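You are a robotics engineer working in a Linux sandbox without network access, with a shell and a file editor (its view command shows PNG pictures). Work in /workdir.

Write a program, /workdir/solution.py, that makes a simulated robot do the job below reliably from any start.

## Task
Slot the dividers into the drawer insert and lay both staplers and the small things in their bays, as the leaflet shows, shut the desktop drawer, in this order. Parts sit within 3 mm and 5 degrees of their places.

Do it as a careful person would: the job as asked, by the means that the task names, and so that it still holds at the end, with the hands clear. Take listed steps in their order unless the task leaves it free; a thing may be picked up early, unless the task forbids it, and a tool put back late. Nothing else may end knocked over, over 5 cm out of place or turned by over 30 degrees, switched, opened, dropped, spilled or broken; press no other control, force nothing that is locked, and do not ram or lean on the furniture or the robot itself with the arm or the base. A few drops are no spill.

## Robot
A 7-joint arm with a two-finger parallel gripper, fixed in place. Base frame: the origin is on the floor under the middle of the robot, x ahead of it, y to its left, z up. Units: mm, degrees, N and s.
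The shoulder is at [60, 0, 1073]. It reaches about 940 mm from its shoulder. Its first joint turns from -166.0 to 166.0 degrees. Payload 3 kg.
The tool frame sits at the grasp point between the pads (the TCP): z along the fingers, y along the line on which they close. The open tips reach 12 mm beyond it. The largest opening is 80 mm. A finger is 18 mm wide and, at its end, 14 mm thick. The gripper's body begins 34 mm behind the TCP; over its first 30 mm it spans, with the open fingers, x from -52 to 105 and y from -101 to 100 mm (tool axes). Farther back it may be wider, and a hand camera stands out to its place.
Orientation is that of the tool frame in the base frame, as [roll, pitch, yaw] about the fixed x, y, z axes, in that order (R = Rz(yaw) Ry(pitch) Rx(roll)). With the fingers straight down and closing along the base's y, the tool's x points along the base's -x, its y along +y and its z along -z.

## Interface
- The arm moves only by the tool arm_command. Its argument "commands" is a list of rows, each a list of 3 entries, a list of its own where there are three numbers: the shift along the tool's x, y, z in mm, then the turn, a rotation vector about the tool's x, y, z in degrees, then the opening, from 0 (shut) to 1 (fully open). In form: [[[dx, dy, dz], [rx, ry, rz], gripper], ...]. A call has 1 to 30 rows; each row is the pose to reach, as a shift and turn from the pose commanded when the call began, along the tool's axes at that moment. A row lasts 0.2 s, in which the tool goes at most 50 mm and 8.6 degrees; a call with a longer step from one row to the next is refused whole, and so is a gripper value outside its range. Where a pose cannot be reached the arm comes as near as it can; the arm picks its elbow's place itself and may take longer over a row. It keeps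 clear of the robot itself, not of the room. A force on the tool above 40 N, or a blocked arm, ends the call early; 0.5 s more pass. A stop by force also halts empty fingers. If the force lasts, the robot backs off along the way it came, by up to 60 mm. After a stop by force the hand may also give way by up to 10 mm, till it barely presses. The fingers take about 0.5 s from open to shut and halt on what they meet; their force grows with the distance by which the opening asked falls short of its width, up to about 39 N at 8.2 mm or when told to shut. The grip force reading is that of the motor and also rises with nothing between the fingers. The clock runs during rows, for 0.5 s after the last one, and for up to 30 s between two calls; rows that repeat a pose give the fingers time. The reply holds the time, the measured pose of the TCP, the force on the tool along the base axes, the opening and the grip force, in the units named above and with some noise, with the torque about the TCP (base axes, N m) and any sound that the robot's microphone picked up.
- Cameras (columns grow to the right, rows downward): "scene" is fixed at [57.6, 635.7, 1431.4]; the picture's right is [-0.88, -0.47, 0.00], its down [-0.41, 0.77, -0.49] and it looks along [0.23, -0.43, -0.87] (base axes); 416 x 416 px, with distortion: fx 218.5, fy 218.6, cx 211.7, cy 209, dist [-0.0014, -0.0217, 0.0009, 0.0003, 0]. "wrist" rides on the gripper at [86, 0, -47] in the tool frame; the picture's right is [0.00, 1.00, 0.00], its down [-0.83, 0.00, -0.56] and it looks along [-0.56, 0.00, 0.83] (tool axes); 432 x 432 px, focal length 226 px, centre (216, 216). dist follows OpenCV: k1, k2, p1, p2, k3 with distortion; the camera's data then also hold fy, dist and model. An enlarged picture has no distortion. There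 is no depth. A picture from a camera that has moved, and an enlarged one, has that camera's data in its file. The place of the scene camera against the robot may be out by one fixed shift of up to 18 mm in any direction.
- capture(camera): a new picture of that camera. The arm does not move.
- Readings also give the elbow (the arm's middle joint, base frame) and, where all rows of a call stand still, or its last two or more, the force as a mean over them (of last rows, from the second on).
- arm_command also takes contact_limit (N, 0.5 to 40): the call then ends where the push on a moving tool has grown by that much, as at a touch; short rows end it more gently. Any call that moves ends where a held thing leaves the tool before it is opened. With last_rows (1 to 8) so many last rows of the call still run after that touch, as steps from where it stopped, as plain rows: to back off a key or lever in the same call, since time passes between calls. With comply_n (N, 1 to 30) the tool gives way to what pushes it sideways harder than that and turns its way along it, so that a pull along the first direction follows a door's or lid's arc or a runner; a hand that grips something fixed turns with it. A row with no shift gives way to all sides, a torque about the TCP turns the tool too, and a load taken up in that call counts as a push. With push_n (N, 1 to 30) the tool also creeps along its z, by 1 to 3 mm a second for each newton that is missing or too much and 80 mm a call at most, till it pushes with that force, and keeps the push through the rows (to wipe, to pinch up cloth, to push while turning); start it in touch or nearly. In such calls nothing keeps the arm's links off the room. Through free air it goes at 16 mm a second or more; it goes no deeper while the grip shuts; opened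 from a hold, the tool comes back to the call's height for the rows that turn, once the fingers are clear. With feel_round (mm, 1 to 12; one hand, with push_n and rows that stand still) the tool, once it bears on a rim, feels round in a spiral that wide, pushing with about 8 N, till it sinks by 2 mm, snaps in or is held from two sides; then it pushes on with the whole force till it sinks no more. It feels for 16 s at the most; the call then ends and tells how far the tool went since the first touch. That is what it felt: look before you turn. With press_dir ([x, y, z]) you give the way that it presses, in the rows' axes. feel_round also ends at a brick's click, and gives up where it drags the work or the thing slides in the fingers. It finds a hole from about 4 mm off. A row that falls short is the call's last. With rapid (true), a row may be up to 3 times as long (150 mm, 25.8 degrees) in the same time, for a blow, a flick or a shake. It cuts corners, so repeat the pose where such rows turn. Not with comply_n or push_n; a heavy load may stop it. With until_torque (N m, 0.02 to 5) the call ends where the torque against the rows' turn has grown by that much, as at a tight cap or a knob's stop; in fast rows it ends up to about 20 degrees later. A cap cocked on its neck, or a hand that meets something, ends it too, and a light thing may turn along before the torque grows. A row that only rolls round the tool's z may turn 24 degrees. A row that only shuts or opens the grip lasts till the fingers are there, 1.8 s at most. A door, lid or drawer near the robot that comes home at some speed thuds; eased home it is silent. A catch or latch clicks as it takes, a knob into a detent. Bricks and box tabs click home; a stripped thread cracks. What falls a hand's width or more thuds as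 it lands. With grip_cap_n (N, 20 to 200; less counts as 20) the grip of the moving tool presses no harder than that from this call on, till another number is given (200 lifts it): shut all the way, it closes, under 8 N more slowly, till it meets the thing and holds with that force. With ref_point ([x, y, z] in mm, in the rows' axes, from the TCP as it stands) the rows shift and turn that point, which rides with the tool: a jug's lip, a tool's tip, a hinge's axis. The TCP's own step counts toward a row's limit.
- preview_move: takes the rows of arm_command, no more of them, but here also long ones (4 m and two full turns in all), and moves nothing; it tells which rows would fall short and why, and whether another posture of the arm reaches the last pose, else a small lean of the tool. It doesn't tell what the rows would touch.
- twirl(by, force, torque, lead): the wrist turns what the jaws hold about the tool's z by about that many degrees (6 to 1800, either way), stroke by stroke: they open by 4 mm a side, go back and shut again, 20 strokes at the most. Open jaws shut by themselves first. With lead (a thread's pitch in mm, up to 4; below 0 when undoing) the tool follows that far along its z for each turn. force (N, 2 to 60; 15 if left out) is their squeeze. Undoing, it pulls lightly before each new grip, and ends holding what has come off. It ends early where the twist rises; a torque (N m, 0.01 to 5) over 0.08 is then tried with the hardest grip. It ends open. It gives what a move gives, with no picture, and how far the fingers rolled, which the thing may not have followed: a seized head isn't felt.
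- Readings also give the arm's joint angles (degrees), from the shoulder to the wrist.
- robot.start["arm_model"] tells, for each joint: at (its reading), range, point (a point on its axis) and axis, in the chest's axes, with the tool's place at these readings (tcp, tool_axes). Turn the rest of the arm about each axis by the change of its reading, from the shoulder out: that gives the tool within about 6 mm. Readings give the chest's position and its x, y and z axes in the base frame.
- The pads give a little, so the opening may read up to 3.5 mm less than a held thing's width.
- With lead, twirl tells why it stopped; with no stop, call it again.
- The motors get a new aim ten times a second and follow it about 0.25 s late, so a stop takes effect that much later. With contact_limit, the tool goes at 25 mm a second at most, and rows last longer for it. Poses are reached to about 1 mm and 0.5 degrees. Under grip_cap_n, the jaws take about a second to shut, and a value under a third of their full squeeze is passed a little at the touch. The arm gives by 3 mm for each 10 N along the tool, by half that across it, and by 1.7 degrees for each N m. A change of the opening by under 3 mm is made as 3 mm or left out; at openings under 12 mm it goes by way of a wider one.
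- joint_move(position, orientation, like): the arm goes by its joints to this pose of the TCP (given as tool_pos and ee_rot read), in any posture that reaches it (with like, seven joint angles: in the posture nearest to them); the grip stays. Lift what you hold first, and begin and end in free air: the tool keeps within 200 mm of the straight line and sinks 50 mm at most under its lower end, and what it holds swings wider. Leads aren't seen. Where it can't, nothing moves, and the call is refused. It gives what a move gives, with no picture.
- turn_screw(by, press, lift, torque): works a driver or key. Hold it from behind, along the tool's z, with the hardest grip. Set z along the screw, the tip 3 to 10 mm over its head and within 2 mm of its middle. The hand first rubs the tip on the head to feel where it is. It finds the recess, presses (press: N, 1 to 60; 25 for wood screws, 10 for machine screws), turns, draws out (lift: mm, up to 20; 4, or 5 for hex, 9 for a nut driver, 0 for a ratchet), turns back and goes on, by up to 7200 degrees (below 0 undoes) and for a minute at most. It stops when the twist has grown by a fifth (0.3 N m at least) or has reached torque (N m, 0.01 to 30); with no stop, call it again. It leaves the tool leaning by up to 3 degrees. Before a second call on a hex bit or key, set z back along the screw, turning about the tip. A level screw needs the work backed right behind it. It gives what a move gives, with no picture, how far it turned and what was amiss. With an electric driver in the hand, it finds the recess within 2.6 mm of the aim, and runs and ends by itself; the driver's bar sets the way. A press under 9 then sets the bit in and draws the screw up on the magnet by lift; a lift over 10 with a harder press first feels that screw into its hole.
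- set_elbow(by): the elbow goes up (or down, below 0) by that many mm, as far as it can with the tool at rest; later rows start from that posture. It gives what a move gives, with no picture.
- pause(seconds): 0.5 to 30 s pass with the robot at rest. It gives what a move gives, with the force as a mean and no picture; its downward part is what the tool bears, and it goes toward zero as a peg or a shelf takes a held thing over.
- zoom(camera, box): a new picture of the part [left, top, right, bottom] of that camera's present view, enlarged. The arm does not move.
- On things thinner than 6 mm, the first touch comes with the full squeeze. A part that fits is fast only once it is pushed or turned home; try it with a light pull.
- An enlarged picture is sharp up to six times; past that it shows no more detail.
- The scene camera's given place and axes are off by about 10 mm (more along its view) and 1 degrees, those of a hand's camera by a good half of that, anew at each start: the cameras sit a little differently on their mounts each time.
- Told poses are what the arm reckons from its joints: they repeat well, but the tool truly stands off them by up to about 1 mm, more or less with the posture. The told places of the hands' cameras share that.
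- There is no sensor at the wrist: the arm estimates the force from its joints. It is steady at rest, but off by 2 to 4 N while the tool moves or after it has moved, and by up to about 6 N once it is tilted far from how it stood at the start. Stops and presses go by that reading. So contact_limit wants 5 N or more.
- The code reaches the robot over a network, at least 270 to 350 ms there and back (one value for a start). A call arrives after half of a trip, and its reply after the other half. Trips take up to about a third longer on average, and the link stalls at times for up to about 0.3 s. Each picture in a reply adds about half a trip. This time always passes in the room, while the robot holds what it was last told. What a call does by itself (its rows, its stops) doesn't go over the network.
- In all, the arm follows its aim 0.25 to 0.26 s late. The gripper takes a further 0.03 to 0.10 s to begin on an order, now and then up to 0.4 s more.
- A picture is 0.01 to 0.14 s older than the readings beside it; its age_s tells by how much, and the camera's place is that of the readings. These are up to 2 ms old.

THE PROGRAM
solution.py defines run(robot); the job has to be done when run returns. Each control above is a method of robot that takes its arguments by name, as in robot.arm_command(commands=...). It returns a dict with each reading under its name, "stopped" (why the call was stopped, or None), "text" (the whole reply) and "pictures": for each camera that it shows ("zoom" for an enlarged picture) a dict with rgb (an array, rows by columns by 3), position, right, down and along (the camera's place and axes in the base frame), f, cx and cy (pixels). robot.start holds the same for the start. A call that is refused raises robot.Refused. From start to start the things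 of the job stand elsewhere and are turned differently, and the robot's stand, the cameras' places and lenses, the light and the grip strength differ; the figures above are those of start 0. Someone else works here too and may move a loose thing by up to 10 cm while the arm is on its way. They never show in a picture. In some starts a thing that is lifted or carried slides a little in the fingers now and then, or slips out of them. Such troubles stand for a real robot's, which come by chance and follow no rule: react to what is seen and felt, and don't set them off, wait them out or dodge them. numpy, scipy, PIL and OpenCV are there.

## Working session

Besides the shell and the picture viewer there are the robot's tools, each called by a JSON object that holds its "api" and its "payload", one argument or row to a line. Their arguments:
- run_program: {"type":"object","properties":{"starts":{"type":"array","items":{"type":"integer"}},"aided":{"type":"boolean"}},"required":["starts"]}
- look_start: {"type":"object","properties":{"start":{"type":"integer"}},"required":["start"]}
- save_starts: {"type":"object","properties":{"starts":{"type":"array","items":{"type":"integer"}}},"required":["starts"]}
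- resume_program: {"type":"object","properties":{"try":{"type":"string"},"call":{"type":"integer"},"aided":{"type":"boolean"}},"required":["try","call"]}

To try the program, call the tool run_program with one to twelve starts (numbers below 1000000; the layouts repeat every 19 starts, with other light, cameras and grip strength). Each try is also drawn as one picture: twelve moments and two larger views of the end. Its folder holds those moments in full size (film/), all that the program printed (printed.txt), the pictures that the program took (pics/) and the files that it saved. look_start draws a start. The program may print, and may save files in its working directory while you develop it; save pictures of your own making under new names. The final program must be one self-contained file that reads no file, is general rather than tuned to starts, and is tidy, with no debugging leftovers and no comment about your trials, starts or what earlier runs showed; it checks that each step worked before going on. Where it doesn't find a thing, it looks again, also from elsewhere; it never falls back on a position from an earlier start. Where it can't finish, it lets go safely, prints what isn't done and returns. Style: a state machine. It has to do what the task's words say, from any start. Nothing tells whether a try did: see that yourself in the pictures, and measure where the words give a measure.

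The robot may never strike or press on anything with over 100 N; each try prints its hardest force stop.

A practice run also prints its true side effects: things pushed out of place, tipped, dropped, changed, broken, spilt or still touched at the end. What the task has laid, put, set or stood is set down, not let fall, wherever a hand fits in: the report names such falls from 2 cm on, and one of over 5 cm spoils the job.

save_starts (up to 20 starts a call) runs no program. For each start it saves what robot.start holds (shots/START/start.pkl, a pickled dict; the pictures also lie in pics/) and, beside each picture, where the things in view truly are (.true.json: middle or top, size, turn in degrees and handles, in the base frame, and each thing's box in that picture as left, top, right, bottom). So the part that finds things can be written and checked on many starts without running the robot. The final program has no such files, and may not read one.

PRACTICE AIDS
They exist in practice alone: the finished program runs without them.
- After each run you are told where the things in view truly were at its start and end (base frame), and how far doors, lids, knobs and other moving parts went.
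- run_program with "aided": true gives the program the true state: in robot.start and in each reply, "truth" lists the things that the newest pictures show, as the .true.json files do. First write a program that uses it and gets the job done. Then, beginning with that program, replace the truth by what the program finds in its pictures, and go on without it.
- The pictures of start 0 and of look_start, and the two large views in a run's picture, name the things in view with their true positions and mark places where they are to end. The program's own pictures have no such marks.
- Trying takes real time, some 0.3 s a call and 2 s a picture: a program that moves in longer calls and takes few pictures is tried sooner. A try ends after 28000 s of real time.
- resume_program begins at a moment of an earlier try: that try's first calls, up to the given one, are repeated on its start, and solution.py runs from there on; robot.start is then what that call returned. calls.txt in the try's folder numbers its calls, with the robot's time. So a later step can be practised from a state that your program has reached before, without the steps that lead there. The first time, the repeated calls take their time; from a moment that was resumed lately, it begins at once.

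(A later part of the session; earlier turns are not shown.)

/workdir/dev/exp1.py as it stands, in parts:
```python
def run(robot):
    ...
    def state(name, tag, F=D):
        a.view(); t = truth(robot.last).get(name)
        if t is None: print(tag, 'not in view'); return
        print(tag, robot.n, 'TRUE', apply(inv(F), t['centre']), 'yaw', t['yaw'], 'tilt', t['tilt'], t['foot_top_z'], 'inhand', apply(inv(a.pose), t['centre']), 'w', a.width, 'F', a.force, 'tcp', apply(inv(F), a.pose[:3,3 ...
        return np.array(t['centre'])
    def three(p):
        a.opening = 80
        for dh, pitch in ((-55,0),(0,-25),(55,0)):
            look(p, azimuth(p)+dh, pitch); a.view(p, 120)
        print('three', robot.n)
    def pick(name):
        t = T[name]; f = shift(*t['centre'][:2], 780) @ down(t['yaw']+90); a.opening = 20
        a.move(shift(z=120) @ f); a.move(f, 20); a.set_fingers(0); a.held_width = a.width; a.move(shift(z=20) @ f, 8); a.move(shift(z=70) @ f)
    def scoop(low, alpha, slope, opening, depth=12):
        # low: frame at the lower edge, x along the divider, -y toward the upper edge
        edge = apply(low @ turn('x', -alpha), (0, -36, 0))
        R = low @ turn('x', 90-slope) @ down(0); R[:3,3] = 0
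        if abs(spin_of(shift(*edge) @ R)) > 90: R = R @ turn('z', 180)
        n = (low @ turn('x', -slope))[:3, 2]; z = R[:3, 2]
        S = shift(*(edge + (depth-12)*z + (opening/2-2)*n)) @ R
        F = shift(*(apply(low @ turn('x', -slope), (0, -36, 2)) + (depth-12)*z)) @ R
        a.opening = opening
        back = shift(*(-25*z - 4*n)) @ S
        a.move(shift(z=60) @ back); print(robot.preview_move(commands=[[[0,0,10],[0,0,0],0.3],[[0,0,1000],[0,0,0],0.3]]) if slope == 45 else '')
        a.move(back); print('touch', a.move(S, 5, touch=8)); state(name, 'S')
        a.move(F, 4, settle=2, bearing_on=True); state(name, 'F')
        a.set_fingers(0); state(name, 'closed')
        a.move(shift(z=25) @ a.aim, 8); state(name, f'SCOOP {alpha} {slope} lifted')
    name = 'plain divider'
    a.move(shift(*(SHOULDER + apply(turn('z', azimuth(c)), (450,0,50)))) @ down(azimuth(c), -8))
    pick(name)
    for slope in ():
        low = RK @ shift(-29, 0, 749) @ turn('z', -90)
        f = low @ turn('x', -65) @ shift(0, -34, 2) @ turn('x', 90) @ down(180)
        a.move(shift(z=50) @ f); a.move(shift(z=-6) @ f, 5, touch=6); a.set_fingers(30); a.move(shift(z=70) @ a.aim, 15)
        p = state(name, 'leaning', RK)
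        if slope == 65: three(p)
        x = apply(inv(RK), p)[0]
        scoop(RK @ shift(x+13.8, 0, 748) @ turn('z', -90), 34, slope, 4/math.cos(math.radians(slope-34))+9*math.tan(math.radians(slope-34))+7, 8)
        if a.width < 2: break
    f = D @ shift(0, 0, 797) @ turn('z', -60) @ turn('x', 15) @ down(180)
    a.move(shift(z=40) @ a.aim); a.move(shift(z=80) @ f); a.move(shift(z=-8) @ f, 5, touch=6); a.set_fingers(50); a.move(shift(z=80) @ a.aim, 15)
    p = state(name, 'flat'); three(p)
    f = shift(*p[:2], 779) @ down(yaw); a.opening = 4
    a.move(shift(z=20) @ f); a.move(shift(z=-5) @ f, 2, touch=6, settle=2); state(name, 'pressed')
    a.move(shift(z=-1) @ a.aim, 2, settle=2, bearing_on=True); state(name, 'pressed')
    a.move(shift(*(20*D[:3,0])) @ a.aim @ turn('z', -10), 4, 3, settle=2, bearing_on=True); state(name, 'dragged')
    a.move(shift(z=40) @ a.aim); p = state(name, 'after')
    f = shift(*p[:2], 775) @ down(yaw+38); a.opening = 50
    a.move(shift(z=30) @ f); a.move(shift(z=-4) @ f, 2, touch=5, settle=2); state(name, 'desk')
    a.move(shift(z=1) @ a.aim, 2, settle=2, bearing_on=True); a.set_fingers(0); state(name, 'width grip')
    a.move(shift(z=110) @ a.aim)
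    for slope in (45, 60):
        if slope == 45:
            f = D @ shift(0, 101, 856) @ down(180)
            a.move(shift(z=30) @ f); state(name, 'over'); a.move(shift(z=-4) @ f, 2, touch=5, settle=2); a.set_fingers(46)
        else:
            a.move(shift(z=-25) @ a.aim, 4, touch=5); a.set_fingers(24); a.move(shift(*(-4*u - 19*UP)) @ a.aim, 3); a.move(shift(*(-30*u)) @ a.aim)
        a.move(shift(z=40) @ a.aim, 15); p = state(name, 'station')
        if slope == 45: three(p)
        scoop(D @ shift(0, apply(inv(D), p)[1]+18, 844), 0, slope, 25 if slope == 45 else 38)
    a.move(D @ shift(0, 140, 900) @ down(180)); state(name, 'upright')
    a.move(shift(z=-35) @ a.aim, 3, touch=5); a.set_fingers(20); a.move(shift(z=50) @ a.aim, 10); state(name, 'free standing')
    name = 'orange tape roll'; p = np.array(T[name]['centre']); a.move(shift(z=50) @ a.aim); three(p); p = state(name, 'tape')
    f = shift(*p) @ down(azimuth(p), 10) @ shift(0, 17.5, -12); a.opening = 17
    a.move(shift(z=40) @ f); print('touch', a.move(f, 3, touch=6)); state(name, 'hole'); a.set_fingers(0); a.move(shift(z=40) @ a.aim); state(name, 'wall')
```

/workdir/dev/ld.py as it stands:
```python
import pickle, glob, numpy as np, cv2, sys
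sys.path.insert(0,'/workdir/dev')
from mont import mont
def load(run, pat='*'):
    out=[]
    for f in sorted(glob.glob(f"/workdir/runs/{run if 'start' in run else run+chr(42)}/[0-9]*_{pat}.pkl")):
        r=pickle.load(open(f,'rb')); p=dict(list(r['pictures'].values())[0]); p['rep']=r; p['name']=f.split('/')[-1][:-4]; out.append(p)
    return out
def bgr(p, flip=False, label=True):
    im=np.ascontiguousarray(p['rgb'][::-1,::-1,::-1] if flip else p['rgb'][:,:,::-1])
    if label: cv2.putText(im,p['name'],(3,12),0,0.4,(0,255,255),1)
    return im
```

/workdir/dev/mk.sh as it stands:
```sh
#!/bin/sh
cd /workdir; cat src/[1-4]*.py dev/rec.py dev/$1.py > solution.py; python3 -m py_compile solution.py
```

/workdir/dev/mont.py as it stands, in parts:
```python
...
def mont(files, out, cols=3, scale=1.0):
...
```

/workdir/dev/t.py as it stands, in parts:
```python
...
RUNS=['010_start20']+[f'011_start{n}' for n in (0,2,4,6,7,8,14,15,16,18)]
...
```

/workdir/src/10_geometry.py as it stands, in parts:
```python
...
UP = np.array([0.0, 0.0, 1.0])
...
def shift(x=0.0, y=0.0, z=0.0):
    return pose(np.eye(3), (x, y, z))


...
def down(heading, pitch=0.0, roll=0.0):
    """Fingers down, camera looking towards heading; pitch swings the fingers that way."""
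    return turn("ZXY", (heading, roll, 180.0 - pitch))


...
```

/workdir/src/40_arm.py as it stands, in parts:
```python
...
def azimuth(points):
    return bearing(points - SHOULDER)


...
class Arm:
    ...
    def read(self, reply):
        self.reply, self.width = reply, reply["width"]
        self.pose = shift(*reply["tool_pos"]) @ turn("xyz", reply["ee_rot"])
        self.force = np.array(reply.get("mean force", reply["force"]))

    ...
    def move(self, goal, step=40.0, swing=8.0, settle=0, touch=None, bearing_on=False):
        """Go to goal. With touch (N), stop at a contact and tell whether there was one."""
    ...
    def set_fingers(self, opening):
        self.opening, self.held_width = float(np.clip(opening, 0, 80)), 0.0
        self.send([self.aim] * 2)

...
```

```bash
cd /workdir; cat runs/015_start18/log.txt | cut -c1-900; cat runs/015_start6/log.txt | cut -c1-150
```

```text
  >> 8 stopped in row 11: the held thing left the tool; the commanded pose is now the measured one
flat 12 TRUE [ -1.4  -0.8 765. ] yaw 166.0 tilt 90 [763.0, 767.0] inhand [  0.3  30.7 109.8] w 50.0 F [-2.   0.9 -1.4] tcp [ -0.1  -0.2 879. ]
three 18
pressed 21 TRUE [ -2.1  -0.1 765. ] yaw -3.0 tilt 90 [763.0, 767.0] inhand [ 0.3  0.9 14.5] w 4.1 F [-1.  -0.6 -0.1] tcp [ -1.1   0.1 779.5]
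pressed 23 TRUE [ -2.1  -0.1 765. ] yaw -15.0 tilt 90 [763.0, 767.0] inhand [ 0.4  0.9 14.5] w 4.1 F [-0.9 -0.6  1.6] tcp [ -1.1   0.3 779.5]
dragged 25 TRUE [ 18.4  -0.8 765. ] yaw -72.0 tilt 90 [763.0, 767.0] inhand [ 0.8  1.  14.3] w 4.1 F [-1.9  2.1  2.5] tcp [ 19.2   0.1 779.3]
after 27 TRUE [ 18.4  -0.8 765. ] yaw -63.0 tilt 90 [763.0, 767.0] inhand [ 0.5  0.9 52.9] w 4.1 F [-0.3  0.5 -1. ] tcp [ 19.2  -0.3 817.9]
desk 30 TRUE [ 18.4  -0.8 765. ] yaw -130.0 tilt 90 [763.0, 767.0] inhand [ 0.7  0.1 10.4] w 50.4 F [-0.1  0.9  1.4] tcp [ 18.   -0.2 775.4]
width grip 33 TRUE [ 18.4  -0.8 765. ] yaw -6.0 tilt 90 [763.0, 767.0] inhand [ 0.6  0.  11.2] w 35.0 F [-0.6  0.3 -0.6] tcp [ 18.   -0.3 776.2]
over 36 TRUE [  0. 101. 875.] yaw 43.0 tilt 90 [873.0, 877.0] inhand [-0.1 -0.2 10.8] w 35.0 F [-0.8 -0.5 -1.6] tcp [  0.1 100.8 885.8]
station 40 TRUE [  0. 101. 846.] yaw -135.0 tilt 90 [844.0, 848.0] inhand [ 0.7 -0.  51.8] w 46.1 F [-0.5  0.1 -2.9] tcp [ -0.6 101.  897.8]
three 46
{'stopped': None, 'text': 'would fall short: row 2 (row 2: the arm is stretched; short by 766.0 mm and 0.0 degrees; no clear posture reaches the last 
touch False
S 51 TRUE [  0. 101. 846.] yaw -135.0 tilt 90 [844.0, 848.0] inhand [-0.2 -3.7 10.8] w 24.8 F [-1.8  0.2  0. ] tcp [  0.2  90.7 851. ]
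F 53 TRUE [  0.7 113.  846. ] yaw -137.0 tilt 90 [844.0, 848.0] inhand [ 0.2  4.5 30.4] w 24.8 F [-2.   0.5 -1.7] tcp [  0.5  94.7 870.7]
closed 55 TRUE [  0.7 113.  846. ] yaw -137.0 tilt 90 [844.0, 848.0] inhand [ 0.4  4.4 30.3] w 0.0 F [-2.3  0.8 -1.3] tcp [  0.4  94.7 870.6]
SCOOP 0 45 lifted 57 TRUE [  0.7 113.  846. ] yaw -137.0 tilt 90 [844.0, 848.0] inhand [ 0.5 22.6 48.1] w 0.0 F [-1.7  0.4 -1.8] tcp [  0.3  95.  896.
station 63 TRUE [  0.7 113.  846. ] yaw -137.0 tilt 90 [844.0, 848.0] inhand [ 0.4 -4.  69. ] w 24.0 F [-2.7  0.9 -1.1] tcp [  0.3  61.4 892. ]

touch True
S 67 TRUE [  0.7 113.  846. ] yaw -165.0 tilt 90 [844.0, 848.0] inhand [ 0.8 -0.4 12.8] w 38.4 F [-3.6 -0.1  0.6] tcp [ -0.1 106.3 856.9]
F 69 TRUE [  0. 118. 846.] yaw -135.0 tilt 90 [844.0, 848.0] inhand [-0.2 12.  26.9] w 38.0 F [-1.4  0.2 -1.6] tcp [  0.3 115.  875.3]
closed 71 TRUE [  0. 118. 846.] yaw -135.0 tilt 90 [844.0, 848.0] inhand [-0.2 12.  27. ] w 0.0 F [-1.4  0.3 -1.7] tcp [  0.2 114.9 875.4]
SCOOP 0 60 lifted 73 TRUE [  0. 118. 846.] yaw -135.0 tilt 90 [844.0, 848.0] inhand [ 0.  25.1 49.6] w 0.0 F [-1.3  0.  -1.4] tcp [  0.  115.  901.5]
upright 75 TRUE [  0. 118. 846.] yaw -135.0 tilt 90 [844.0, 848.0] inhand [ 1.  21.2 53.3] w 0.0 F [ 0.   0.  -1.1] tcp [ -1.1 139.2 899.3]
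free standing 79 TRUE [  0. 118. 846.] yaw -135.0 tilt 90 [844.0, 848.0] inhand [ 0.1 22.  68.8] w 20.0 F [-1.   1.2 -3. ] tcp [ -0.1 139.8 914.8]
three 87
tape 88 TRUE [412.2  70.6 757. ] yaw -64.0 tilt 0 [748.0, 767.0] inhand [-50.3 -33.  152. ] w 79.9 F [-0.2 -0.8 -1.8] tcp [403.   10.8 908.9]
  >> 89 out of reach, approached as far as the arm can: row 10 (row 10: the arm is stretched; short by 6.0 m
```

```bash
cd /workdir; python3 - <<'E'
s=open('dev/exp1.py').read()
s=s.replace("for slope in ():","for slope in (90, 80):")
s=s.replace("        a.move(F, 4, settle=2, bearing_on=True); state(name, 'F')\n","")
s=s.replace("25 if slope == 45 else 38","24 if slope == 45 else 36")
s=s.replace("down(azimuth(p), 10)","down(azimuth(p), 15)").replace("a.move(shift(z=40) @ f); print","a.move(shift(z=20) @ f); print")
s=s.replace("shift(-29, 0, 749)","shift(-32, 0, 749)").replace("a.set_fingers(30)","a.set_fingers(24)")
s=s.replace("9*math.tan(math.radians(slope-34))+7, 8)","12*math.tan(math.radians(slope-34))+6, 12)")
s=s.replace("a.move(shift(z=-25) @ a.aim, 4, touch=5); a.set_fingers(24); a.move(shift(*(-4*u - 19*UP)) @ a.aim, 3)","a.move(shift(z=-25) @ shift(*(-8*u)) @ a.aim, 2, touch=5); a.set_fingers(24); a.move(shift(*(-6*u - 12*UP)) @ a.aim, 3)")
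open('dev/exp1.py','w').write(s)
E
dev/mk.sh exp1
```

```text
(no output)
```

{"api": "run_program", "payload": {
  "starts": [6,7],
  "aided": true
}}

```text
start 6: the program ran to its end; ended at 174 s after 103 calls; force stops 0; side effects: small tape is still touched; picture: runs/016_start6/film.png
truly, at the start (base frame, mm): plain divider middle [303.0, 680.0, 766.0], turned -50.0 degrees; plain divider middle [349.0, 624.0, 766.0], turned -50.0 degrees; notched divider middle [372.0, 597.0, 766.0], turned -50.0 degrees; short divider middle [327.0, 653.0, 766.0], turned -50.0 degrees; red stapler middle [700.0, 283.0, 773.0], turned 135.0 degrees; blue stapler middle [751.0, 232.0, 773.0], turned 135.0 degrees; yellow staple refill middle [745.0, 89.0, 759.0], turned 93.0 degrees; green staple remover middle [841.0, 135.0, 764.0], turned -104.0 degrees; orange tape roll middle [877.0, 209.0, 757.0], turned -64.0 degrees; desktop drawer middle [499.0, 414.0, 777.0], slid to 200.0 (shut 0.0, open 200.0)
truly, at the end (base frame, mm): plain divider middle [322.0, 660.0, 760.0], turned -50.0 degrees; plain divider middle [361.0, 615.0, 766.0], turned -50.0 degrees; notched divider middle [384.0, 587.0, 766.0], turned -50.0 degrees; short divider middle [339.0, 644.0, 766.0], turned -50.0 degrees; red stapler middle [700.0, 283.0, 773.0], turned 135.0 degrees; blue stapler middle [751.0, 232.0, 773.0], turned 135.0 degrees; yellow staple refill middle [745.0, 89.0, 759.0], turned 93.0 degrees; green staple remover middle [841.0, 135.0, 764.0], turned -104.0 degrees; orange tape roll middle [874.0, 208.0, 798.0], turned -70.0 degrees; desktop drawer middle [501.0, 416.0, 777.0], slid to 197.4 (shut 0.0, open 200.0); stationery board middle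 [757.0, 226.0, 744.0], turned -45.0 degrees; drawer insert middle [537.0, 452.0, 776.0], turned -45.0 degrees; desktop drawer unit middle [682.0, 598.0, 792.0], turned -45.0 degrees
truly, parts that move: desktop drawer slides from 0 (shut) to 200 (open) mm: 200 at the start, 197.4 to 200 on the way, 197.4 at the end

start 7: the program crashed; ended at 131 s after 73 calls; force stops 0; side effects: none; picture: runs/016_start7/film.png
truly, at the start (base frame, mm): plain divider middle [154.0, 524.0, 766.0], turned -46.0 degrees; plain divider middle [204.0, 473.0, 766.0], turned -46.0 degrees; notched divider middle [229.0, 447.0, 766.0], turned -46.0 degrees; short divider middle [180.0, 500.0, 766.0], turned -46.0 degrees; red stapler middle [594.0, 177.0, 773.0], turned 135.0 degrees; blue stapler middle [694.0, 238.0, 773.0], turned -132.0 degrees; yellow staple refill middle [629.0, -39.0, 758.0], turned 27.0 degrees; green staple remover middle [746.0, 31.0, 762.0], turned -66.0 degrees; orange tape roll middle [803.0, 98.0, 755.0], turned -88.0 degrees; desktop drawer middle [393.0, 308.0, 777.0], slid to 200.0 (shut 0.0, open 200.0); drawer insert middle [429.0, 344.0, 776.0], turned -45.0 degrees; divider rack middle [191.0, 486.0, 750.0], turned -46.0 degrees; desktop drawer unit middle [576.0, 492.0, 792.0], turned -45.0 degrees
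truly, at the end (base frame, mm): plain divider middle [173.0, 505.0, 760.0], turned -43.0 degrees; plain divider middle [216.0, 465.0, 766.0], turned -43.0 degrees; notched divider middle [243.0, 440.0, 766.0], turned -43.0 degrees; short divider middle [191.0, 491.0, 766.0], turned -43.0 degrees; red stapler middle [594.0, 177.0, 773.0], turned 135.0 degrees; blue stapler middle [694.0, 238.0, 773.0], turned -132.0 degrees; yellow staple refill middle [629.0, -39.0, 758.0], turned 27.0 degrees; green staple remover middle [746.0, 31.0, 762.0], turned -66.0 degrees; orange tape roll middle [803.0, 98.0, 755.0], turned -88.0 degrees; desktop drawer middle [393.0, 308.0, 777.0], slid to 199.9 (shut 0.0, open 200.0); drawer insert middle [429.0, 345.0, 776.0], turned -45.0 degrees; divider rack middle [204.0, 477.0, 750.0], turned -43.0 degrees; stationery board middle [651.0, 120.0, 744.0], turned -45.0 degrees; desktop drawer unit middle [576.0, 492.0, 792.0], turned -45.0 degrees
truly, parts that move: desktop drawer slides from 0 (shut) to 200 (open) mm: 200 at the start, 199.3 to 200 on the way, 199.9 at the end
Traceback (most recent call last):
  File "solution.py", line 807, in run
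    a.move(shift(z=40) @ a.aim, 15); p = state(name, 'station')
    ~~~~~~^^^^^^^^^^^^^^^^^^^^^^^^^
  File "solution.py", line 667, in move
    return self.stopped(start, turning, touch)
           ~~~~~~~~~~~~^^^^^^^^^^^^^^^^^^^^^^^
  File "solution.py", line 685, in stopped
    raise Setback(f"the arm stopped: {reason}")
<run_path>.Setback: the arm stopped: out of reach
```

```bash
cd /workdir; grep -h "would fall" runs/016_start6/log.txt; cat runs/016_start*/log.txt | grep -v "^$" | sed 's/yaw [-0-9.]* //' | cut -c1-130
```

```text
{'stopped': None, 'text': 'would fall short: row 2 (row 2: joint 2 at its end (1 is at the shoulder); short by 664.0 mm and 0.0 degrees; no clear posture reaches the last pose from here)', 'would fall short': 'row 2 (row 2: joint 2 at its end (1 is at the shoulder); short by 664.0 mm and 0.0 degrees; no clear posture reaches the last pose from here)', 'truth': [{'name': 'plain divider', 'centre': [322.0, 660.0, 760.0], 'size': [4.0, 185.0, 36.0], 'yaw': -50.0, 'tilt': 56, 'foot_top_z': [748.0, 771.0]}, {'name': 'plain divider', 'centre': [361.0, 615.0, 766.0], 'size': [4.0, 185.0, 36.0], 'yaw': -50.0, 'tilt': 0, 'foot_top_z': [748.0, 784.0]}, {'name': 'notched divider', 'centre': [384.0, 587.0, 766.0], 'size': [4.0, 185.0, 36.0], 'yaw': -50.0, 'tilt': 0, 'foot_top_z': [748.0, 784.0]}, {'name': 'short divider', 'centre': [339.0, 644.0, 766.0], 'size': [4.0, 142.0, 36.0], 'yaw': -50.0, 'tilt': 0, 'foot_top_z': [748.0, 784.0]}, {'name': 'red stapler', 'centre': [700.0, 283.0, 773.0], 'size': [36.0, 152.0, 51.0], 'yaw': 135.0, 'tilt': 0, 'foot_top_z': [748.0, 799.0]}, {'name': 'blue stapler', 'centre': [751.0, 232.0, 773.0], 'size': [36.0, 152.0, 51.0], 'yaw': 135.0, 'tilt': 0, 'foot_top_z': [748.0, 799.0]}, {'name': 'yellow staple refill', 'centre':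 [745.0, 89.0, 759.0], 'size': [36.0, 62.0, 22.0], 'yaw': 93.0, 'tilt': 0, 'foot_top_z': [748.0, 770.0]}, {'name': 'green staple remover', 'centre': [841.0, 135.0, 764.0], 'size': [28.0, 54.0, 35.0], 'yaw': -104.0, 'tilt': 13, 'foot_top_z': [740.0, 788.0]}, {'name': 'orange tape roll', 'centre': [877.0, 209.0, 757.0], 'size': [48.0, 48.0, 19.0], 'yaw': -64.0, 'tilt': 0, 'foot_top_z': [748.0, 767.0]}, {'name': 'desktop drawer', 'centre': [499.0, 414.0, 777.0], 'handles': [[436.0, 351.0, 802.0]], 'moves': 'slides', 'axis': [-0.71, -0.71, 0.0], 'now': 200.0, 'shut_open': [0.0, 200.0]}, {'name': 'drawer insert', 'centre': [535.0, 450.0, 776.0], 'size': [292.0, 192.0, 34.0], 'yaw': -45.0, 'tilt': 0, 'foot_top_z': [759.0, 793.0]}, {'name': 'desktop drawer unit', 'centre': [682.0, 598.0, 792.0], 'size': [330.0, 224.0, 104.0], 'yaw': -45.0, 'tilt': 0, 'foot_top_z': [740.0, 844.0]}, {'name': 'divider rack', 'centre': [349.0, 628.0, 750.0], 'size': [150.0, 200.0, 20.0], 'yaw': -50.0, 'tilt': 0, 'foot_top_z': [740.0, 760.0]}, {'name': 'stationery board', 'centre': [757.0, 226.0, 744.0], 'size': [230.0, 245.0, 8.0], 'yaw': -45.0, 'tilt': 0, 'foot_top_z': [740.0, 748.0]}], 'pictures': {}}
leaning 11 TRUE [-39.8   0.1 760. ] tilt 56 [748.0, 771.0] inhand [-0.3 32.5 81.8] w 24.5 F [-1.   1.3 -3.5] tcp [-44.6  -0.2 847.
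touch True
S 15 TRUE [-312.5   -3.7  760. ] tilt 56 [748.0, 771.0] inhand [ 0.7 -6.5 36.1] w 30.5 F [-0.1 -0.1  0.5] tcp [-319.2   -2.5  796.
closed 17 TRUE [-312.5   -3.7  760. ] tilt 56 [748.0, 771.0] inhand [ 0.9 -6.7 36.1] w 0.0 F [ 0.1  0.6 -0.4] tcp [-319.    -2.5  
SCOOP 34 90 lifted 19 TRUE [-312.5   -3.7  760. ] tilt 56 [748.0, 771.0] inhand [ 0.8 -7.1 61. ] w 0.0 F [-0.8 -0.1 -2.4] tcp [-31
flat 25 TRUE [-312.5   -3.7  760. ] tilt 56 [748.0, 771.0] inhand [-152.8  291.8   35.4] w 50.2 F [-1.3  0.7 -2. ] tcp [  0.1   0.
three 31
pressed 34 TRUE [-312.5   -3.7  760. ] tilt 56 [748.0, 771.0] inhand [ 0.7 -0.8 23.7] w 3.6 F [-0.3  0.1  0.7] tcp [-313.4   -3.  
pressed 36 TRUE [-312.5   -3.7  760. ] tilt 56 [748.0, 771.0] inhand [ 0.7 -0.7 23.6] w 3.8 F [-1.1  0.8  2.5] tcp [-313.2   -3.  
dragged 38 TRUE [-299.1   -3.   760. ] tilt 56 [748.0, 771.0] inhand [-1.8  5.3 22.3] w 3.4 F [-1.7  0.3  0.1] tcp [-293.5   -3.7 
after 40 TRUE [-299.1   -3.   760. ] tilt 56 [748.0, 771.0] inhand [-1.9  6.8 63. ] w 3.6 F [ 0.  -0.4 -1.5] tcp [-292.    -3.6  8
desk 43 TRUE [-299.1   -3.   760. ] tilt 56 [748.0, 771.0] inhand [ 0.5 -0.7 36.6] w 50.0 F [ 0.1 -0.9  0. ] tcp [-300.1   -3.   7
width grip 46 TRUE [-299.1   -3.   760. ] tilt 56 [748.0, 771.0] inhand [ 0.8 -0.5 37.3] w 0.0 F [-0.3 -0.4 -0.5] tcp [-300.1   -2
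over 49 TRUE [-299.1   -3.   760. ] tilt 56 [748.0, 771.0] inhand [-298.4  105.4  126. ] w 0.0 F [-0.4 -0.3 -0.7] tcp [  0.3 101.1
station 53 TRUE [-299.1   -3.   760. ] tilt 56 [748.0, 771.0] inhand [-298.8  102.9  137.3] w 45.7 F [ 0.4  0.  -2.4] tcp [ -0.4 1
three 59
{'stopped': None, 'text': 'would fall short: row 2 (row 2: joint 2 at its end (1 is at the shoulder); short by 664.0 mm and 0.0 de
touch True
S 64 TRUE [-299.1   -3.   760. ] tilt 56 [748.0, 771.0] inhand [-298.9   49.1  105.2] w 23.6 F [-1.  -0.3 -0.6] tcp [  0.5 -34.9 8
closed 66 TRUE [-299.1   -3.   760. ] tilt 56 [748.0, 771.0] inhand [-299.    49.5  105.3] w 0.0 F [-1.9  0.4 -0.1] tcp [  0.4 -35
SCOOP 0 45 lifted 68 TRUE [-299.1   -3.   760. ] tilt 56 [748.0, 771.0] inhand [-298.9   67.   122.5] w 0.0 F [-1.1  0.8 -1.2] tcp
station 74 TRUE [-299.1   -3.   760. ] tilt 56 [748.0, 771.0] inhand [-299.5   37.8  156.4] w 24.0 F [-0.8  1.  -1.1] tcp [  1.3 -
touch True
S 78 TRUE [-299.1   -3.   760. ] tilt 56 [748.0, 771.0] inhand [-299.7   42.1   89.3] w 36.0 F [-0.5  0.5  0. ] tcp [  0.6 -11.4 8
closed 80 TRUE [-299.1   -3.   760. ] tilt 56 [748.0, 771.0] inhand [-299.7   42.3   89.2] w 0.0 F [-0.6  0.5  0.1] tcp [  0.6 -11
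SCOOP 0 60 lifted 82 TRUE [-299.1   -3.   760. ] tilt 56 [748.0, 771.0] inhand [-299.3   54.6  110.6] w 0.0 F [-1.5  0.5 -1.7] tcp
upright 84 TRUE [-299.1   -3.   760. ] tilt 56 [748.0, 771.0] inhand [-300.4  142.8  139.1] w 0.0 F [-1.2  0.1 -0.5] tcp [  0.8 13
free standing 88 TRUE [-299.1   -3.   760. ] tilt 56 [748.0, 771.0] inhand [-300.1  143.5  154.1] w 20.0 F [ 1.3  0.1 -2.4] tcp [ 
three 96
tape 97 TRUE [412.2  70.6 757. ] tilt 0 [748.0, 767.0] inhand [-51.4 -32.9 153. ] w 79.6 F [-0.2  0.4 -0.5] tcp [403.5  10.4 910.1
touch False
hole 100 TRUE [410.8  70.6 757. ] tilt 0 [748.0, 767.0] inhand [  0.2 -15.9  12.4] w 16.6 F [-1.3 -0.2 -0.2] tcp [395.6  76.  769.
wall 103 TRUE [410.8  67.7 798. ] tilt 0 [788.0, 808.0] inhand [  1.8 -17.8  10.5] w 12.0 F [-0.3 -0.6 -1.4] tcp [395.   76.  808.
leaning 11 TRUE [-41.  -0. 760.] tilt 56 [748.0, 771.0] inhand [ 1.2 33.6 81.7] w 24.1 F [ 0.7  1.7 -0.6] tcp [-44.8   0.7 848.3]
touch True
S 15 TRUE [-308.7  -67.7  760. ] tilt 56 [748.0, 771.0] inhand [ 0.4 -7.1 35.4] w 31.3 F [-0.2  0.   2. ] tcp [-315.9  -67.1  795.
closed 17 TRUE [-308.7  -67.7  760. ] tilt 56 [748.0, 771.0] inhand [ 0.2 -7.1 35.4] w 0.0 F [-0.2 -0.3  1.5] tcp [-315.9  -67.2  
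SCOOP 34 90 lifted 19 TRUE [-308.7  -67.7  760. ] tilt 56 [748.0, 771.0] inhand [-0.9 -7.2 60.6] w 0.0 F [ 0.6 -0.6 -0.5] tcp [-31
flat 25 TRUE [-308.7  -67.7  760. ] tilt 56 [748.0, 771.0] inhand [-95.5 319.2  27.3] w 49.6 F [-0.5  0.2 -0.9] tcp [ -0.    0.3 8
three 31
pressed 34 TRUE [-308.7  -67.7  760. ] tilt 56 [748.0, 771.0] inhand [ 0.3 -0.4 23.2] w 4.1 F [-0.4  0.2  1.4] tcp [-309.1  -67.4 
pressed 36 TRUE [-308.7  -67.7  760. ] tilt 56 [748.0, 771.0] inhand [ 0.3 -0.3 23.1] w 4.1 F [-1.7  0.9  3.4] tcp [-308.9  -67.4 
dragged 38 TRUE [-295.9  -67.7  760. ] tilt 56 [748.0, 771.0] inhand [-1.1  7.3 21.7] w 4.1 F [-0.3  0.8 -0.5] tcp [-288.5  -67.5 
after 40 TRUE [-294.5  -67.7  760. ] tilt 56 [748.0, 771.0] inhand [-1.3  5.4 61.1] w 4.1 F [ 0.5 -0.1  1.6] tcp [-288.9  -67.9  8
desk 43 TRUE [-294.5  -67.7  760. ] tilt 56 [748.0, 771.0] inhand [ 0.5  0.9 35.6] w 49.6 F [0.3 0.9 1.1] tcp [-294.2  -66.7  795.
width grip 46 TRUE [-294.5  -67.7  760. ] tilt 56 [748.0, 771.0] inhand [ 0.7  0.7 36.6] w 0.0 F [0.2 1.  0.7] tcp [-294.4  -66.7 
over 49 TRUE [-294.5  -67.7  760. ] tilt 56 [748.0, 771.0] inhand [-292.5  169.   127.4] w 0.0 F [ 0.2 -1.   1.4] tcp [ -1.6 101.5
station 53 TRUE [-294.5  -67.7  760. ] tilt 56 [748.0, 771.0] inhand [-294.8  168.6  135.8] w 46.2 F [ 0.2 -0.1 -1.8] tcp [  0.5 1
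three 59
{'stopped': None, 'text': 'would fall short: row 2 (row 2: joint 1, 2 at its end (1 is at the shoulder); short by 610.0 mm and 0.0
touch True
S 64 TRUE [-294.5  -67.7  760. ] tilt 56 [748.0, 771.0] inhand [-294.6   54.7   97.2] w 23.5 F [1.5 1.1 6.7] tcp [ -0.3 -99.4 867.
closed 66 TRUE [-294.5  -67.7  760. ] tilt 56 [748.0, 771.0] inhand [-294.3   52.5   96.5] w 0.0 F [0.4 0.8 0.6] tcp [  -0.6 -100.
SCOOP 0 45 lifted 68 TRUE [-294.5  -67.7  760. ] tilt 56 [748.0, 771.0] inhand [-294.2   70.3  113.9] w 0.0 F [-0.1  0.7 -1.2] tcp
  >> 73 out of reach, approached as far as the arm can: row 4 (row 4: the arm would meet the robot's body; s
```

```bash
cd /workdir; python3 - <<'E'
s=open('dev/exp1.py').read()
s=s.replace("for slope in (90, 80):","for slope in ():")
s=s[:s.index("    name = 'orange tape roll'")]
s=s.replace("; print(robot.preview_move(commands=[[[0,0,10],[0,0,0],0.3],[[0,0,1000],[0,0,0],0.3]]) if slope == 45 else '')","")
s=s.replace("p = state(name, 'flat'); three(p)","p = state(name, 'flat')")
open('dev/exp1.py','w').write(s)
E
dev/mk.sh exp1
```

```text
(no output)
```

{"api": "run_program", "payload": {
  "starts": [7],
  "aided": true
}}

```text
start 7: the program crashed; ended at 82 s after 42 calls; force stops 0; side effects: none; picture: runs/017_start7/film.png
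truly, at the start (base frame, mm): plain divider middle [154.0, 524.0, 766.0], turned -46.0 degrees; plain divider middle [204.0, 473.0, 766.0], turned -46.0 degrees; notched divider middle [229.0, 447.0, 766.0], turned -46.0 degrees; short divider middle [180.0, 500.0, 766.0], turned -46.0 degrees; red stapler middle [594.0, 177.0, 773.0], turned 135.0 degrees; blue stapler middle [694.0, 238.0, 773.0], turned -132.0 degrees; yellow staple refill middle [629.0, -39.0, 758.0], turned 27.0 degrees; green staple remover middle [746.0, 31.0, 762.0], turned -66.0 degrees; orange tape roll middle [803.0, 98.0, 755.0], turned -88.0 degrees; desktop drawer middle [393.0, 308.0, 777.0], slid to 200.0 (shut 0.0, open 200.0); drawer insert middle [429.0, 344.0, 776.0], turned -45.0 degrees; divider rack middle [191.0, 486.0, 750.0], turned -46.0 degrees; desktop drawer unit middle [576.0, 492.0, 792.0], turned -45.0 degrees
truly, at the end (base frame, mm): plain divider middle [502.0, 416.0, 846.0], turned -135.0 degrees; plain divider middle [204.0, 473.0, 766.0], turned -46.0 degrees; notched divider middle [229.0, 447.0, 766.0], turned -46.0 degrees; short divider middle [180.0, 500.0, 766.0], turned -46.0 degrees; red stapler middle [594.0, 177.0, 773.0], turned 135.0 degrees; blue stapler middle [694.0, 238.0, 773.0], turned -132.0 degrees; yellow staple refill middle [629.0, -39.0, 758.0], turned 27.0 degrees; green staple remover middle [746.0, 31.0, 762.0], turned -66.0 degrees; orange tape roll middle [803.0, 98.0, 755.0], turned -88.0 degrees; desktop drawer middle [393.0, 308.0, 777.0], slid to 200.0 (shut 0.0, open 200.0); drawer insert middle [429.0, 344.0, 776.0], turned -45.0 degrees; desktop drawer unit middle [576.0, 492.0, 792.0], turned -45.0 degrees; divider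 rack middle [191.0, 486.0, 750.0], turned -46.0 degrees; stationery board middle [651.0, 120.0, 744.0], turned -45.0 degrees; drawer leaflet middle [756.0, 670.0, 873.0], turned -46.0 degrees
truly, parts that move: desktop drawer slides from 0 (shut) to 200 (open) mm: 200 at the start, 200 to 200 on the way, 200 at the end
Traceback (most recent call last):
  File "solution.py", line 809, in run
    scoop(D @ shift(0, apply(inv(D), p)[1]+18, 844), 0, slope, 24 if slope == 45 else 36)
    ~~~~~^^^^^^^^^^^^^^^^^^^^^^^^^^^^^^^^^^^^^^^^^^^^^^^^^^^^^^^^^^^^^^^^^^^^^^^^^^^^^^^^
  File "solution.py", line 774, in scoop
    a.move(back); print('touch', a.move(S, 5, touch=8)); state(name, 'S')
    ~~~~~~^^^^^^
  File "solution.py", line 667, in move
    return self.stopped(start, turning, touch)
           ~~~~~~~~~~~~^^^^^^^^^^^^^^^^^^^^^^^
  File "solution.py", line 685, in stopped
    raise Setback(f"the arm stopped: {reason}")
<run_path>.Setback: the arm stopped: out of reach
```

```bash
cd /workdir; cat runs/017_start*/log.txt | grep -v "^$" | sed 's/yaw [-0-9.]* //' | cut -c1-160
```

```text
flat 12 TRUE [ -1.1   0.9 765. ] tilt 90 [763.0, 767.0] inhand [ -1.6  28.9 105.4] w 50.3 F [-0.5  1.2 -1.1] tcp [  0.1   0.2 874.3]
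pressed 15 TRUE [ -0.4   1.6 765. ] tilt 90 [763.0, 767.0] inhand [-0.4 -1.4 13.6] w 4.8 F [ 0.5 -0.1  2.5] tcp [ -1.8   1.2 778.6]
pressed 17 TRUE [ -0.4   1.6 765. ] tilt 90 [763.0, 767.0] inhand [-0.4 -1.4 13.5] w 4.8 F [ 0.  -0.3  4.2] tcp [ -1.8   1.2 778.5]
dragged 19 TRUE [ 19.4   1.6 765. ] tilt 90 [763.0, 767.0] inhand [-0.1 -1.2 13.7] w 4.8 F [-1.4 -0.   3.6] tcp [ 18.3   1.4 778.7]
after 21 TRUE [ 19.4   1.6 765. ] tilt 90 [763.0, 767.0] inhand [-1.4 -0.7 52.3] w 4.8 F [ 1.4 -0.5 -0.1] tcp [ 19.    0.1 817.3]
desk 24 TRUE [ 19.4   1.6 765. ] tilt 90 [763.0, 767.0] inhand [0.6 0.3 9.8] w 49.6 F [-0.1 -0.4  2.9] tcp [ 19.3   2.3 774.8]
width grip 27 TRUE [ 20.2   2.3 765. ] tilt 90 [763.0, 767.0] inhand [ 0.7 -1.  10.8] w 35.0 F [-0.4 -1.   1. ] tcp [ 19.    2.3 775.8]
over 30 TRUE [  0.4 101.3 876. ] tilt 90 [873.0, 878.0] inhand [ 1.1 -0.2 10.1] w 35.0 F [-0.2 -1.  -0.9] tcp [ -0.8 101.1 886.1]
station 34 TRUE [  1.1 102.  846. ] tilt 90 [844.0, 848.0] inhand [ 1.1 -1.2 50.9] w 45.9 F [-0.6  0.   0.1] tcp [  0.1 100.6 896.9]
three 40
  >> 42 out of reach, approached as far as the arm can: row 3 (row 3: joint 6 at its end (1 is at the should
```

```bash
cd /workdir; python3 - <<'E'
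s=open('dev/exp1.py').read()
s=s.replace("for slope in (45, 60):","for slope in (50, 60):").replace("slope == 45","slope == 50").replace("24 if slope == 50","26 if slope == 50")
s=s.replace("        if slope == 50: three(p)\n","")
s=s.replace("    pick(name)\n","    print({k:v for k,v in robot.preview_move(commands=[[[0,0,10],[0,0,0],0.3]]).items() if k!='truth'}); pick(name)\n")
open('dev/exp1.py','w').write(s)
E
dev/mk.sh exp1
```

```text
(no output)
```

{"api": "run_program", "payload": {
  "starts": [7],
  "aided": true
}}

```text
start 7: the program ran to its end; ended at 103 s after 63 calls; force stops 0; side effects: none; picture: runs/018_start7/film.png
truly, at the start (base frame, mm): plain divider middle [154.0, 524.0, 766.0], turned -46.0 degrees; plain divider middle [204.0, 473.0, 766.0], turned -46.0 degrees; notched divider middle [229.0, 447.0, 766.0], turned -46.0 degrees; short divider middle [180.0, 500.0, 766.0], turned -46.0 degrees; red stapler middle [594.0, 177.0, 773.0], turned 135.0 degrees; blue stapler middle [694.0, 238.0, 773.0], turned -132.0 degrees; yellow staple refill middle [629.0, -39.0, 758.0], turned 27.0 degrees; green staple remover middle [746.0, 31.0, 762.0], turned -66.0 degrees; orange tape roll middle [803.0, 98.0, 755.0], turned -88.0 degrees; desktop drawer middle [393.0, 308.0, 777.0], slid to 200.0 (shut 0.0, open 200.0); drawer insert middle [429.0, 344.0, 776.0], turned -45.0 degrees; divider rack middle [191.0, 486.0, 750.0], turned -46.0 degrees; desktop drawer unit middle [576.0, 492.0, 792.0], turned -45.0 degrees
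truly, at the end (base frame, mm): plain divider middle [514.0, 429.0, 846.0], turned -135.0 degrees; plain divider middle [204.0, 473.0, 766.0], turned -46.0 degrees; notched divider middle [229.0, 447.0, 766.0], turned -46.0 degrees; short divider middle [180.0, 500.0, 766.0], turned -46.0 degrees; desktop drawer middle [393.0, 308.0, 777.0], slid to 199.9 (shut 0.0, open 200.0); desktop drawer unit middle [576.0, 492.0, 792.0], turned -45.0 degrees; drawer insert middle [429.0, 345.0, 776.0], turned -45.0 degrees; drawer leaflet middle [756.0, 670.0, 873.0], turned -46.0 degrees; divider rack middle [191.0, 486.0, 750.0], turned -46.0 degrees; stationery board middle [651.0, 120.0, 744.0], turned -45.0 degrees
truly, parts that move: desktop drawer slides from 0 (shut) to 200 (open) mm: 200 at the start, 199.9 to 200 on the way, 199.9 at the end
```

```bash
cd /workdir; cat runs/018_start*/log.txt | grep -v "^$" | sed 's/yaw [-0-9.]* //' | cut -c1-160 | sed '2,8d'
```

```text
{'stopped': None, 'text': 'every row is in reach', 'every row is in reach': '', 'pictures': {}}
over 31 TRUE [  1.1 102.  875. ] tilt 90 [873.0, 877.0] inhand [ 0.8 -0.7 11.1] w 35.0 F [-0.6 -0.9 -1.2] tcp [  0.2 101.3 886.1]
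station 35 TRUE [ -0.4 102.  846. ] tilt 90 [844.0, 848.0] inhand [-0.2 -1.1 51.1] w 45.9 F [-0.7  0.   0.1] tcp [ -0.1 100.8 897.1]
touch False
S 39 TRUE [ -0.4 102.  846. ] tilt 90 [844.0, 848.0] inhand [ 0.2 -4.3  9.5] w 25.8 F [-1.3 -0.1 -1. ] tcp [ -0.6  92.6 850.5]
closed 41 TRUE [  0.4 107.  853. ] tilt 67 [844.0, 861.0] inhand [ 0.6 -5.5 14.8] w 8.5 F [-3.  -1.2 11.4] tcp [ -0.3  93.1 860.4]
SCOOP 0 50 lifted 43 TRUE [  0.4 104.2 863. ] tilt 42 [848.0, 878.0] inhand [ 0.8 -0.9 17. ] w 3.1 F [-0.9  0.8 -2.9] tcp [ -0.5  92.6 875.4]
station 49 TRUE [  0.4 101.3 846. ] tilt 90 [844.0, 848.0] inhand [ 0.3 -1.5 70.8] w 24.1 F [ 0.3  0.2 -1.2] tcp [  0.1  54.5 899.2]
touch False
S 53 TRUE [  0.4 101.3 846. ] tilt 90 [844.0, 848.0] inhand [ 0.9 -0.9  7.2] w 36.0 F [-0.9 -0.7 -1. ] tcp [ -0.5  97.  851.8]
closed 55 TRUE [  0.4 111.2 854. ] tilt 63 [844.0, 863.0] inhand [ 0.5 -6.7 14.4] w 10.2 F [-3.  -2.8 12.2] tcp [ -0.1  97.9 862.7]
SCOOP 0 60 lifted 57 TRUE [  1.1 107.7 862. ] tilt 32 [846.0, 879.0] inhand [ 0.8 -1.4 17.9] w 3.1 F [-0.2  0.2 -0.6] tcp [  0.4  97.5 876.8]
upright 59 TRUE [  0.4 140.9 882. ] tilt 1 [864.0, 901.0] inhand [ 0.7 -1.  17.4] w 3.1 F [-0.9 -0.9  0.1] tcp [ -0.4 139.9 899.4]
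free standing 63 TRUE [  0.4 119.7 846. ] tilt 90 [844.0, 848.0] inhand [ 0.1 20.2 83.1] w 20.1 F [ 0.8 -0.5 -0.6] tcp [  0.3 139.9 929.1]
```

```bash
cd /workdir; cat > tmp/a.py <<'E'
exec(open('/workdir/dev/t.py').read())
r='011_start6'
ims=[bgr(load(r,'over_'+n)[0],True) for n in ('plain-divider','notched-divider','short-divider','red-stapler','orange-tape-roll','green-staple-remover','yellow-staple-refill')]+[bgr(load(r,'grip_plain-divider')[0],True)]
mont(ims,'/workdir/tmp/m.png',4)
E
python3 tmp/a.py
```

```text
(no output)
```

View /workdir/tmp/m.png

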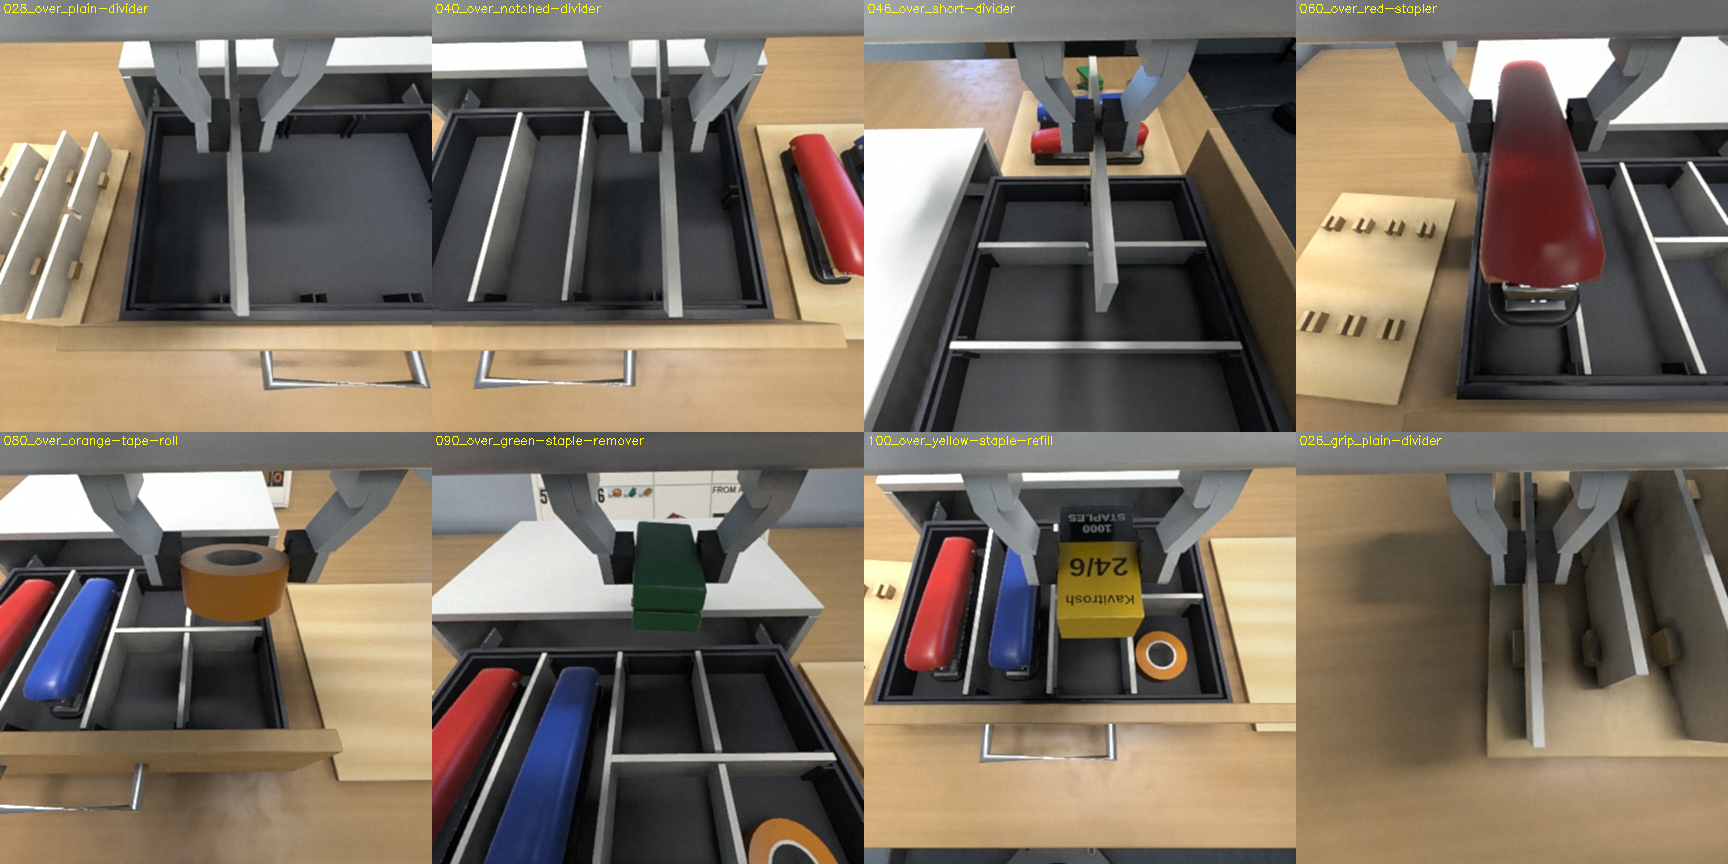

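```bash
cd /workdir; cat > tmp/a.py <<'E'
exec(open('/workdir/dev/t.py').read())
ims=[]
for n in ('over_plain-divider2','over_short-divider'):
  for r in RUNS[1:]:
    im=bgr(load(r,n)[0],True,False)[25:355,181:251]
    ims.append(cv2.resize((255*(im/255)**0.7).astype(np.uint8),None,fx=2,fy=2,interpolation=cv2.INTER_CUBIC))
mont(ims,'/workdir/tmp/m.png',10)
for r in RUNS[1:]: print(r,CAL[r][0][:3,3])
E
python3 tmp/a.py
```

```text
011_start0 [4.04 6.05 9.79]
011_start2 [7.03 4.62 2.71]
011_start4 [-2.83  0.3   2.26]
011_start6 [  8.45   4.85 -11.78]
011_start7 [2.24 2.24 0.76]
011_start8 [-0.82  3.61  5.87]
011_start14 [-0.61 -2.91  4.2 ]
011_start15 [ 4.69 -1.71  4.34]
011_start16 [ 1.03  6.39 -1.57]
011_start18 [-1.72  2.42 -3.55]
```

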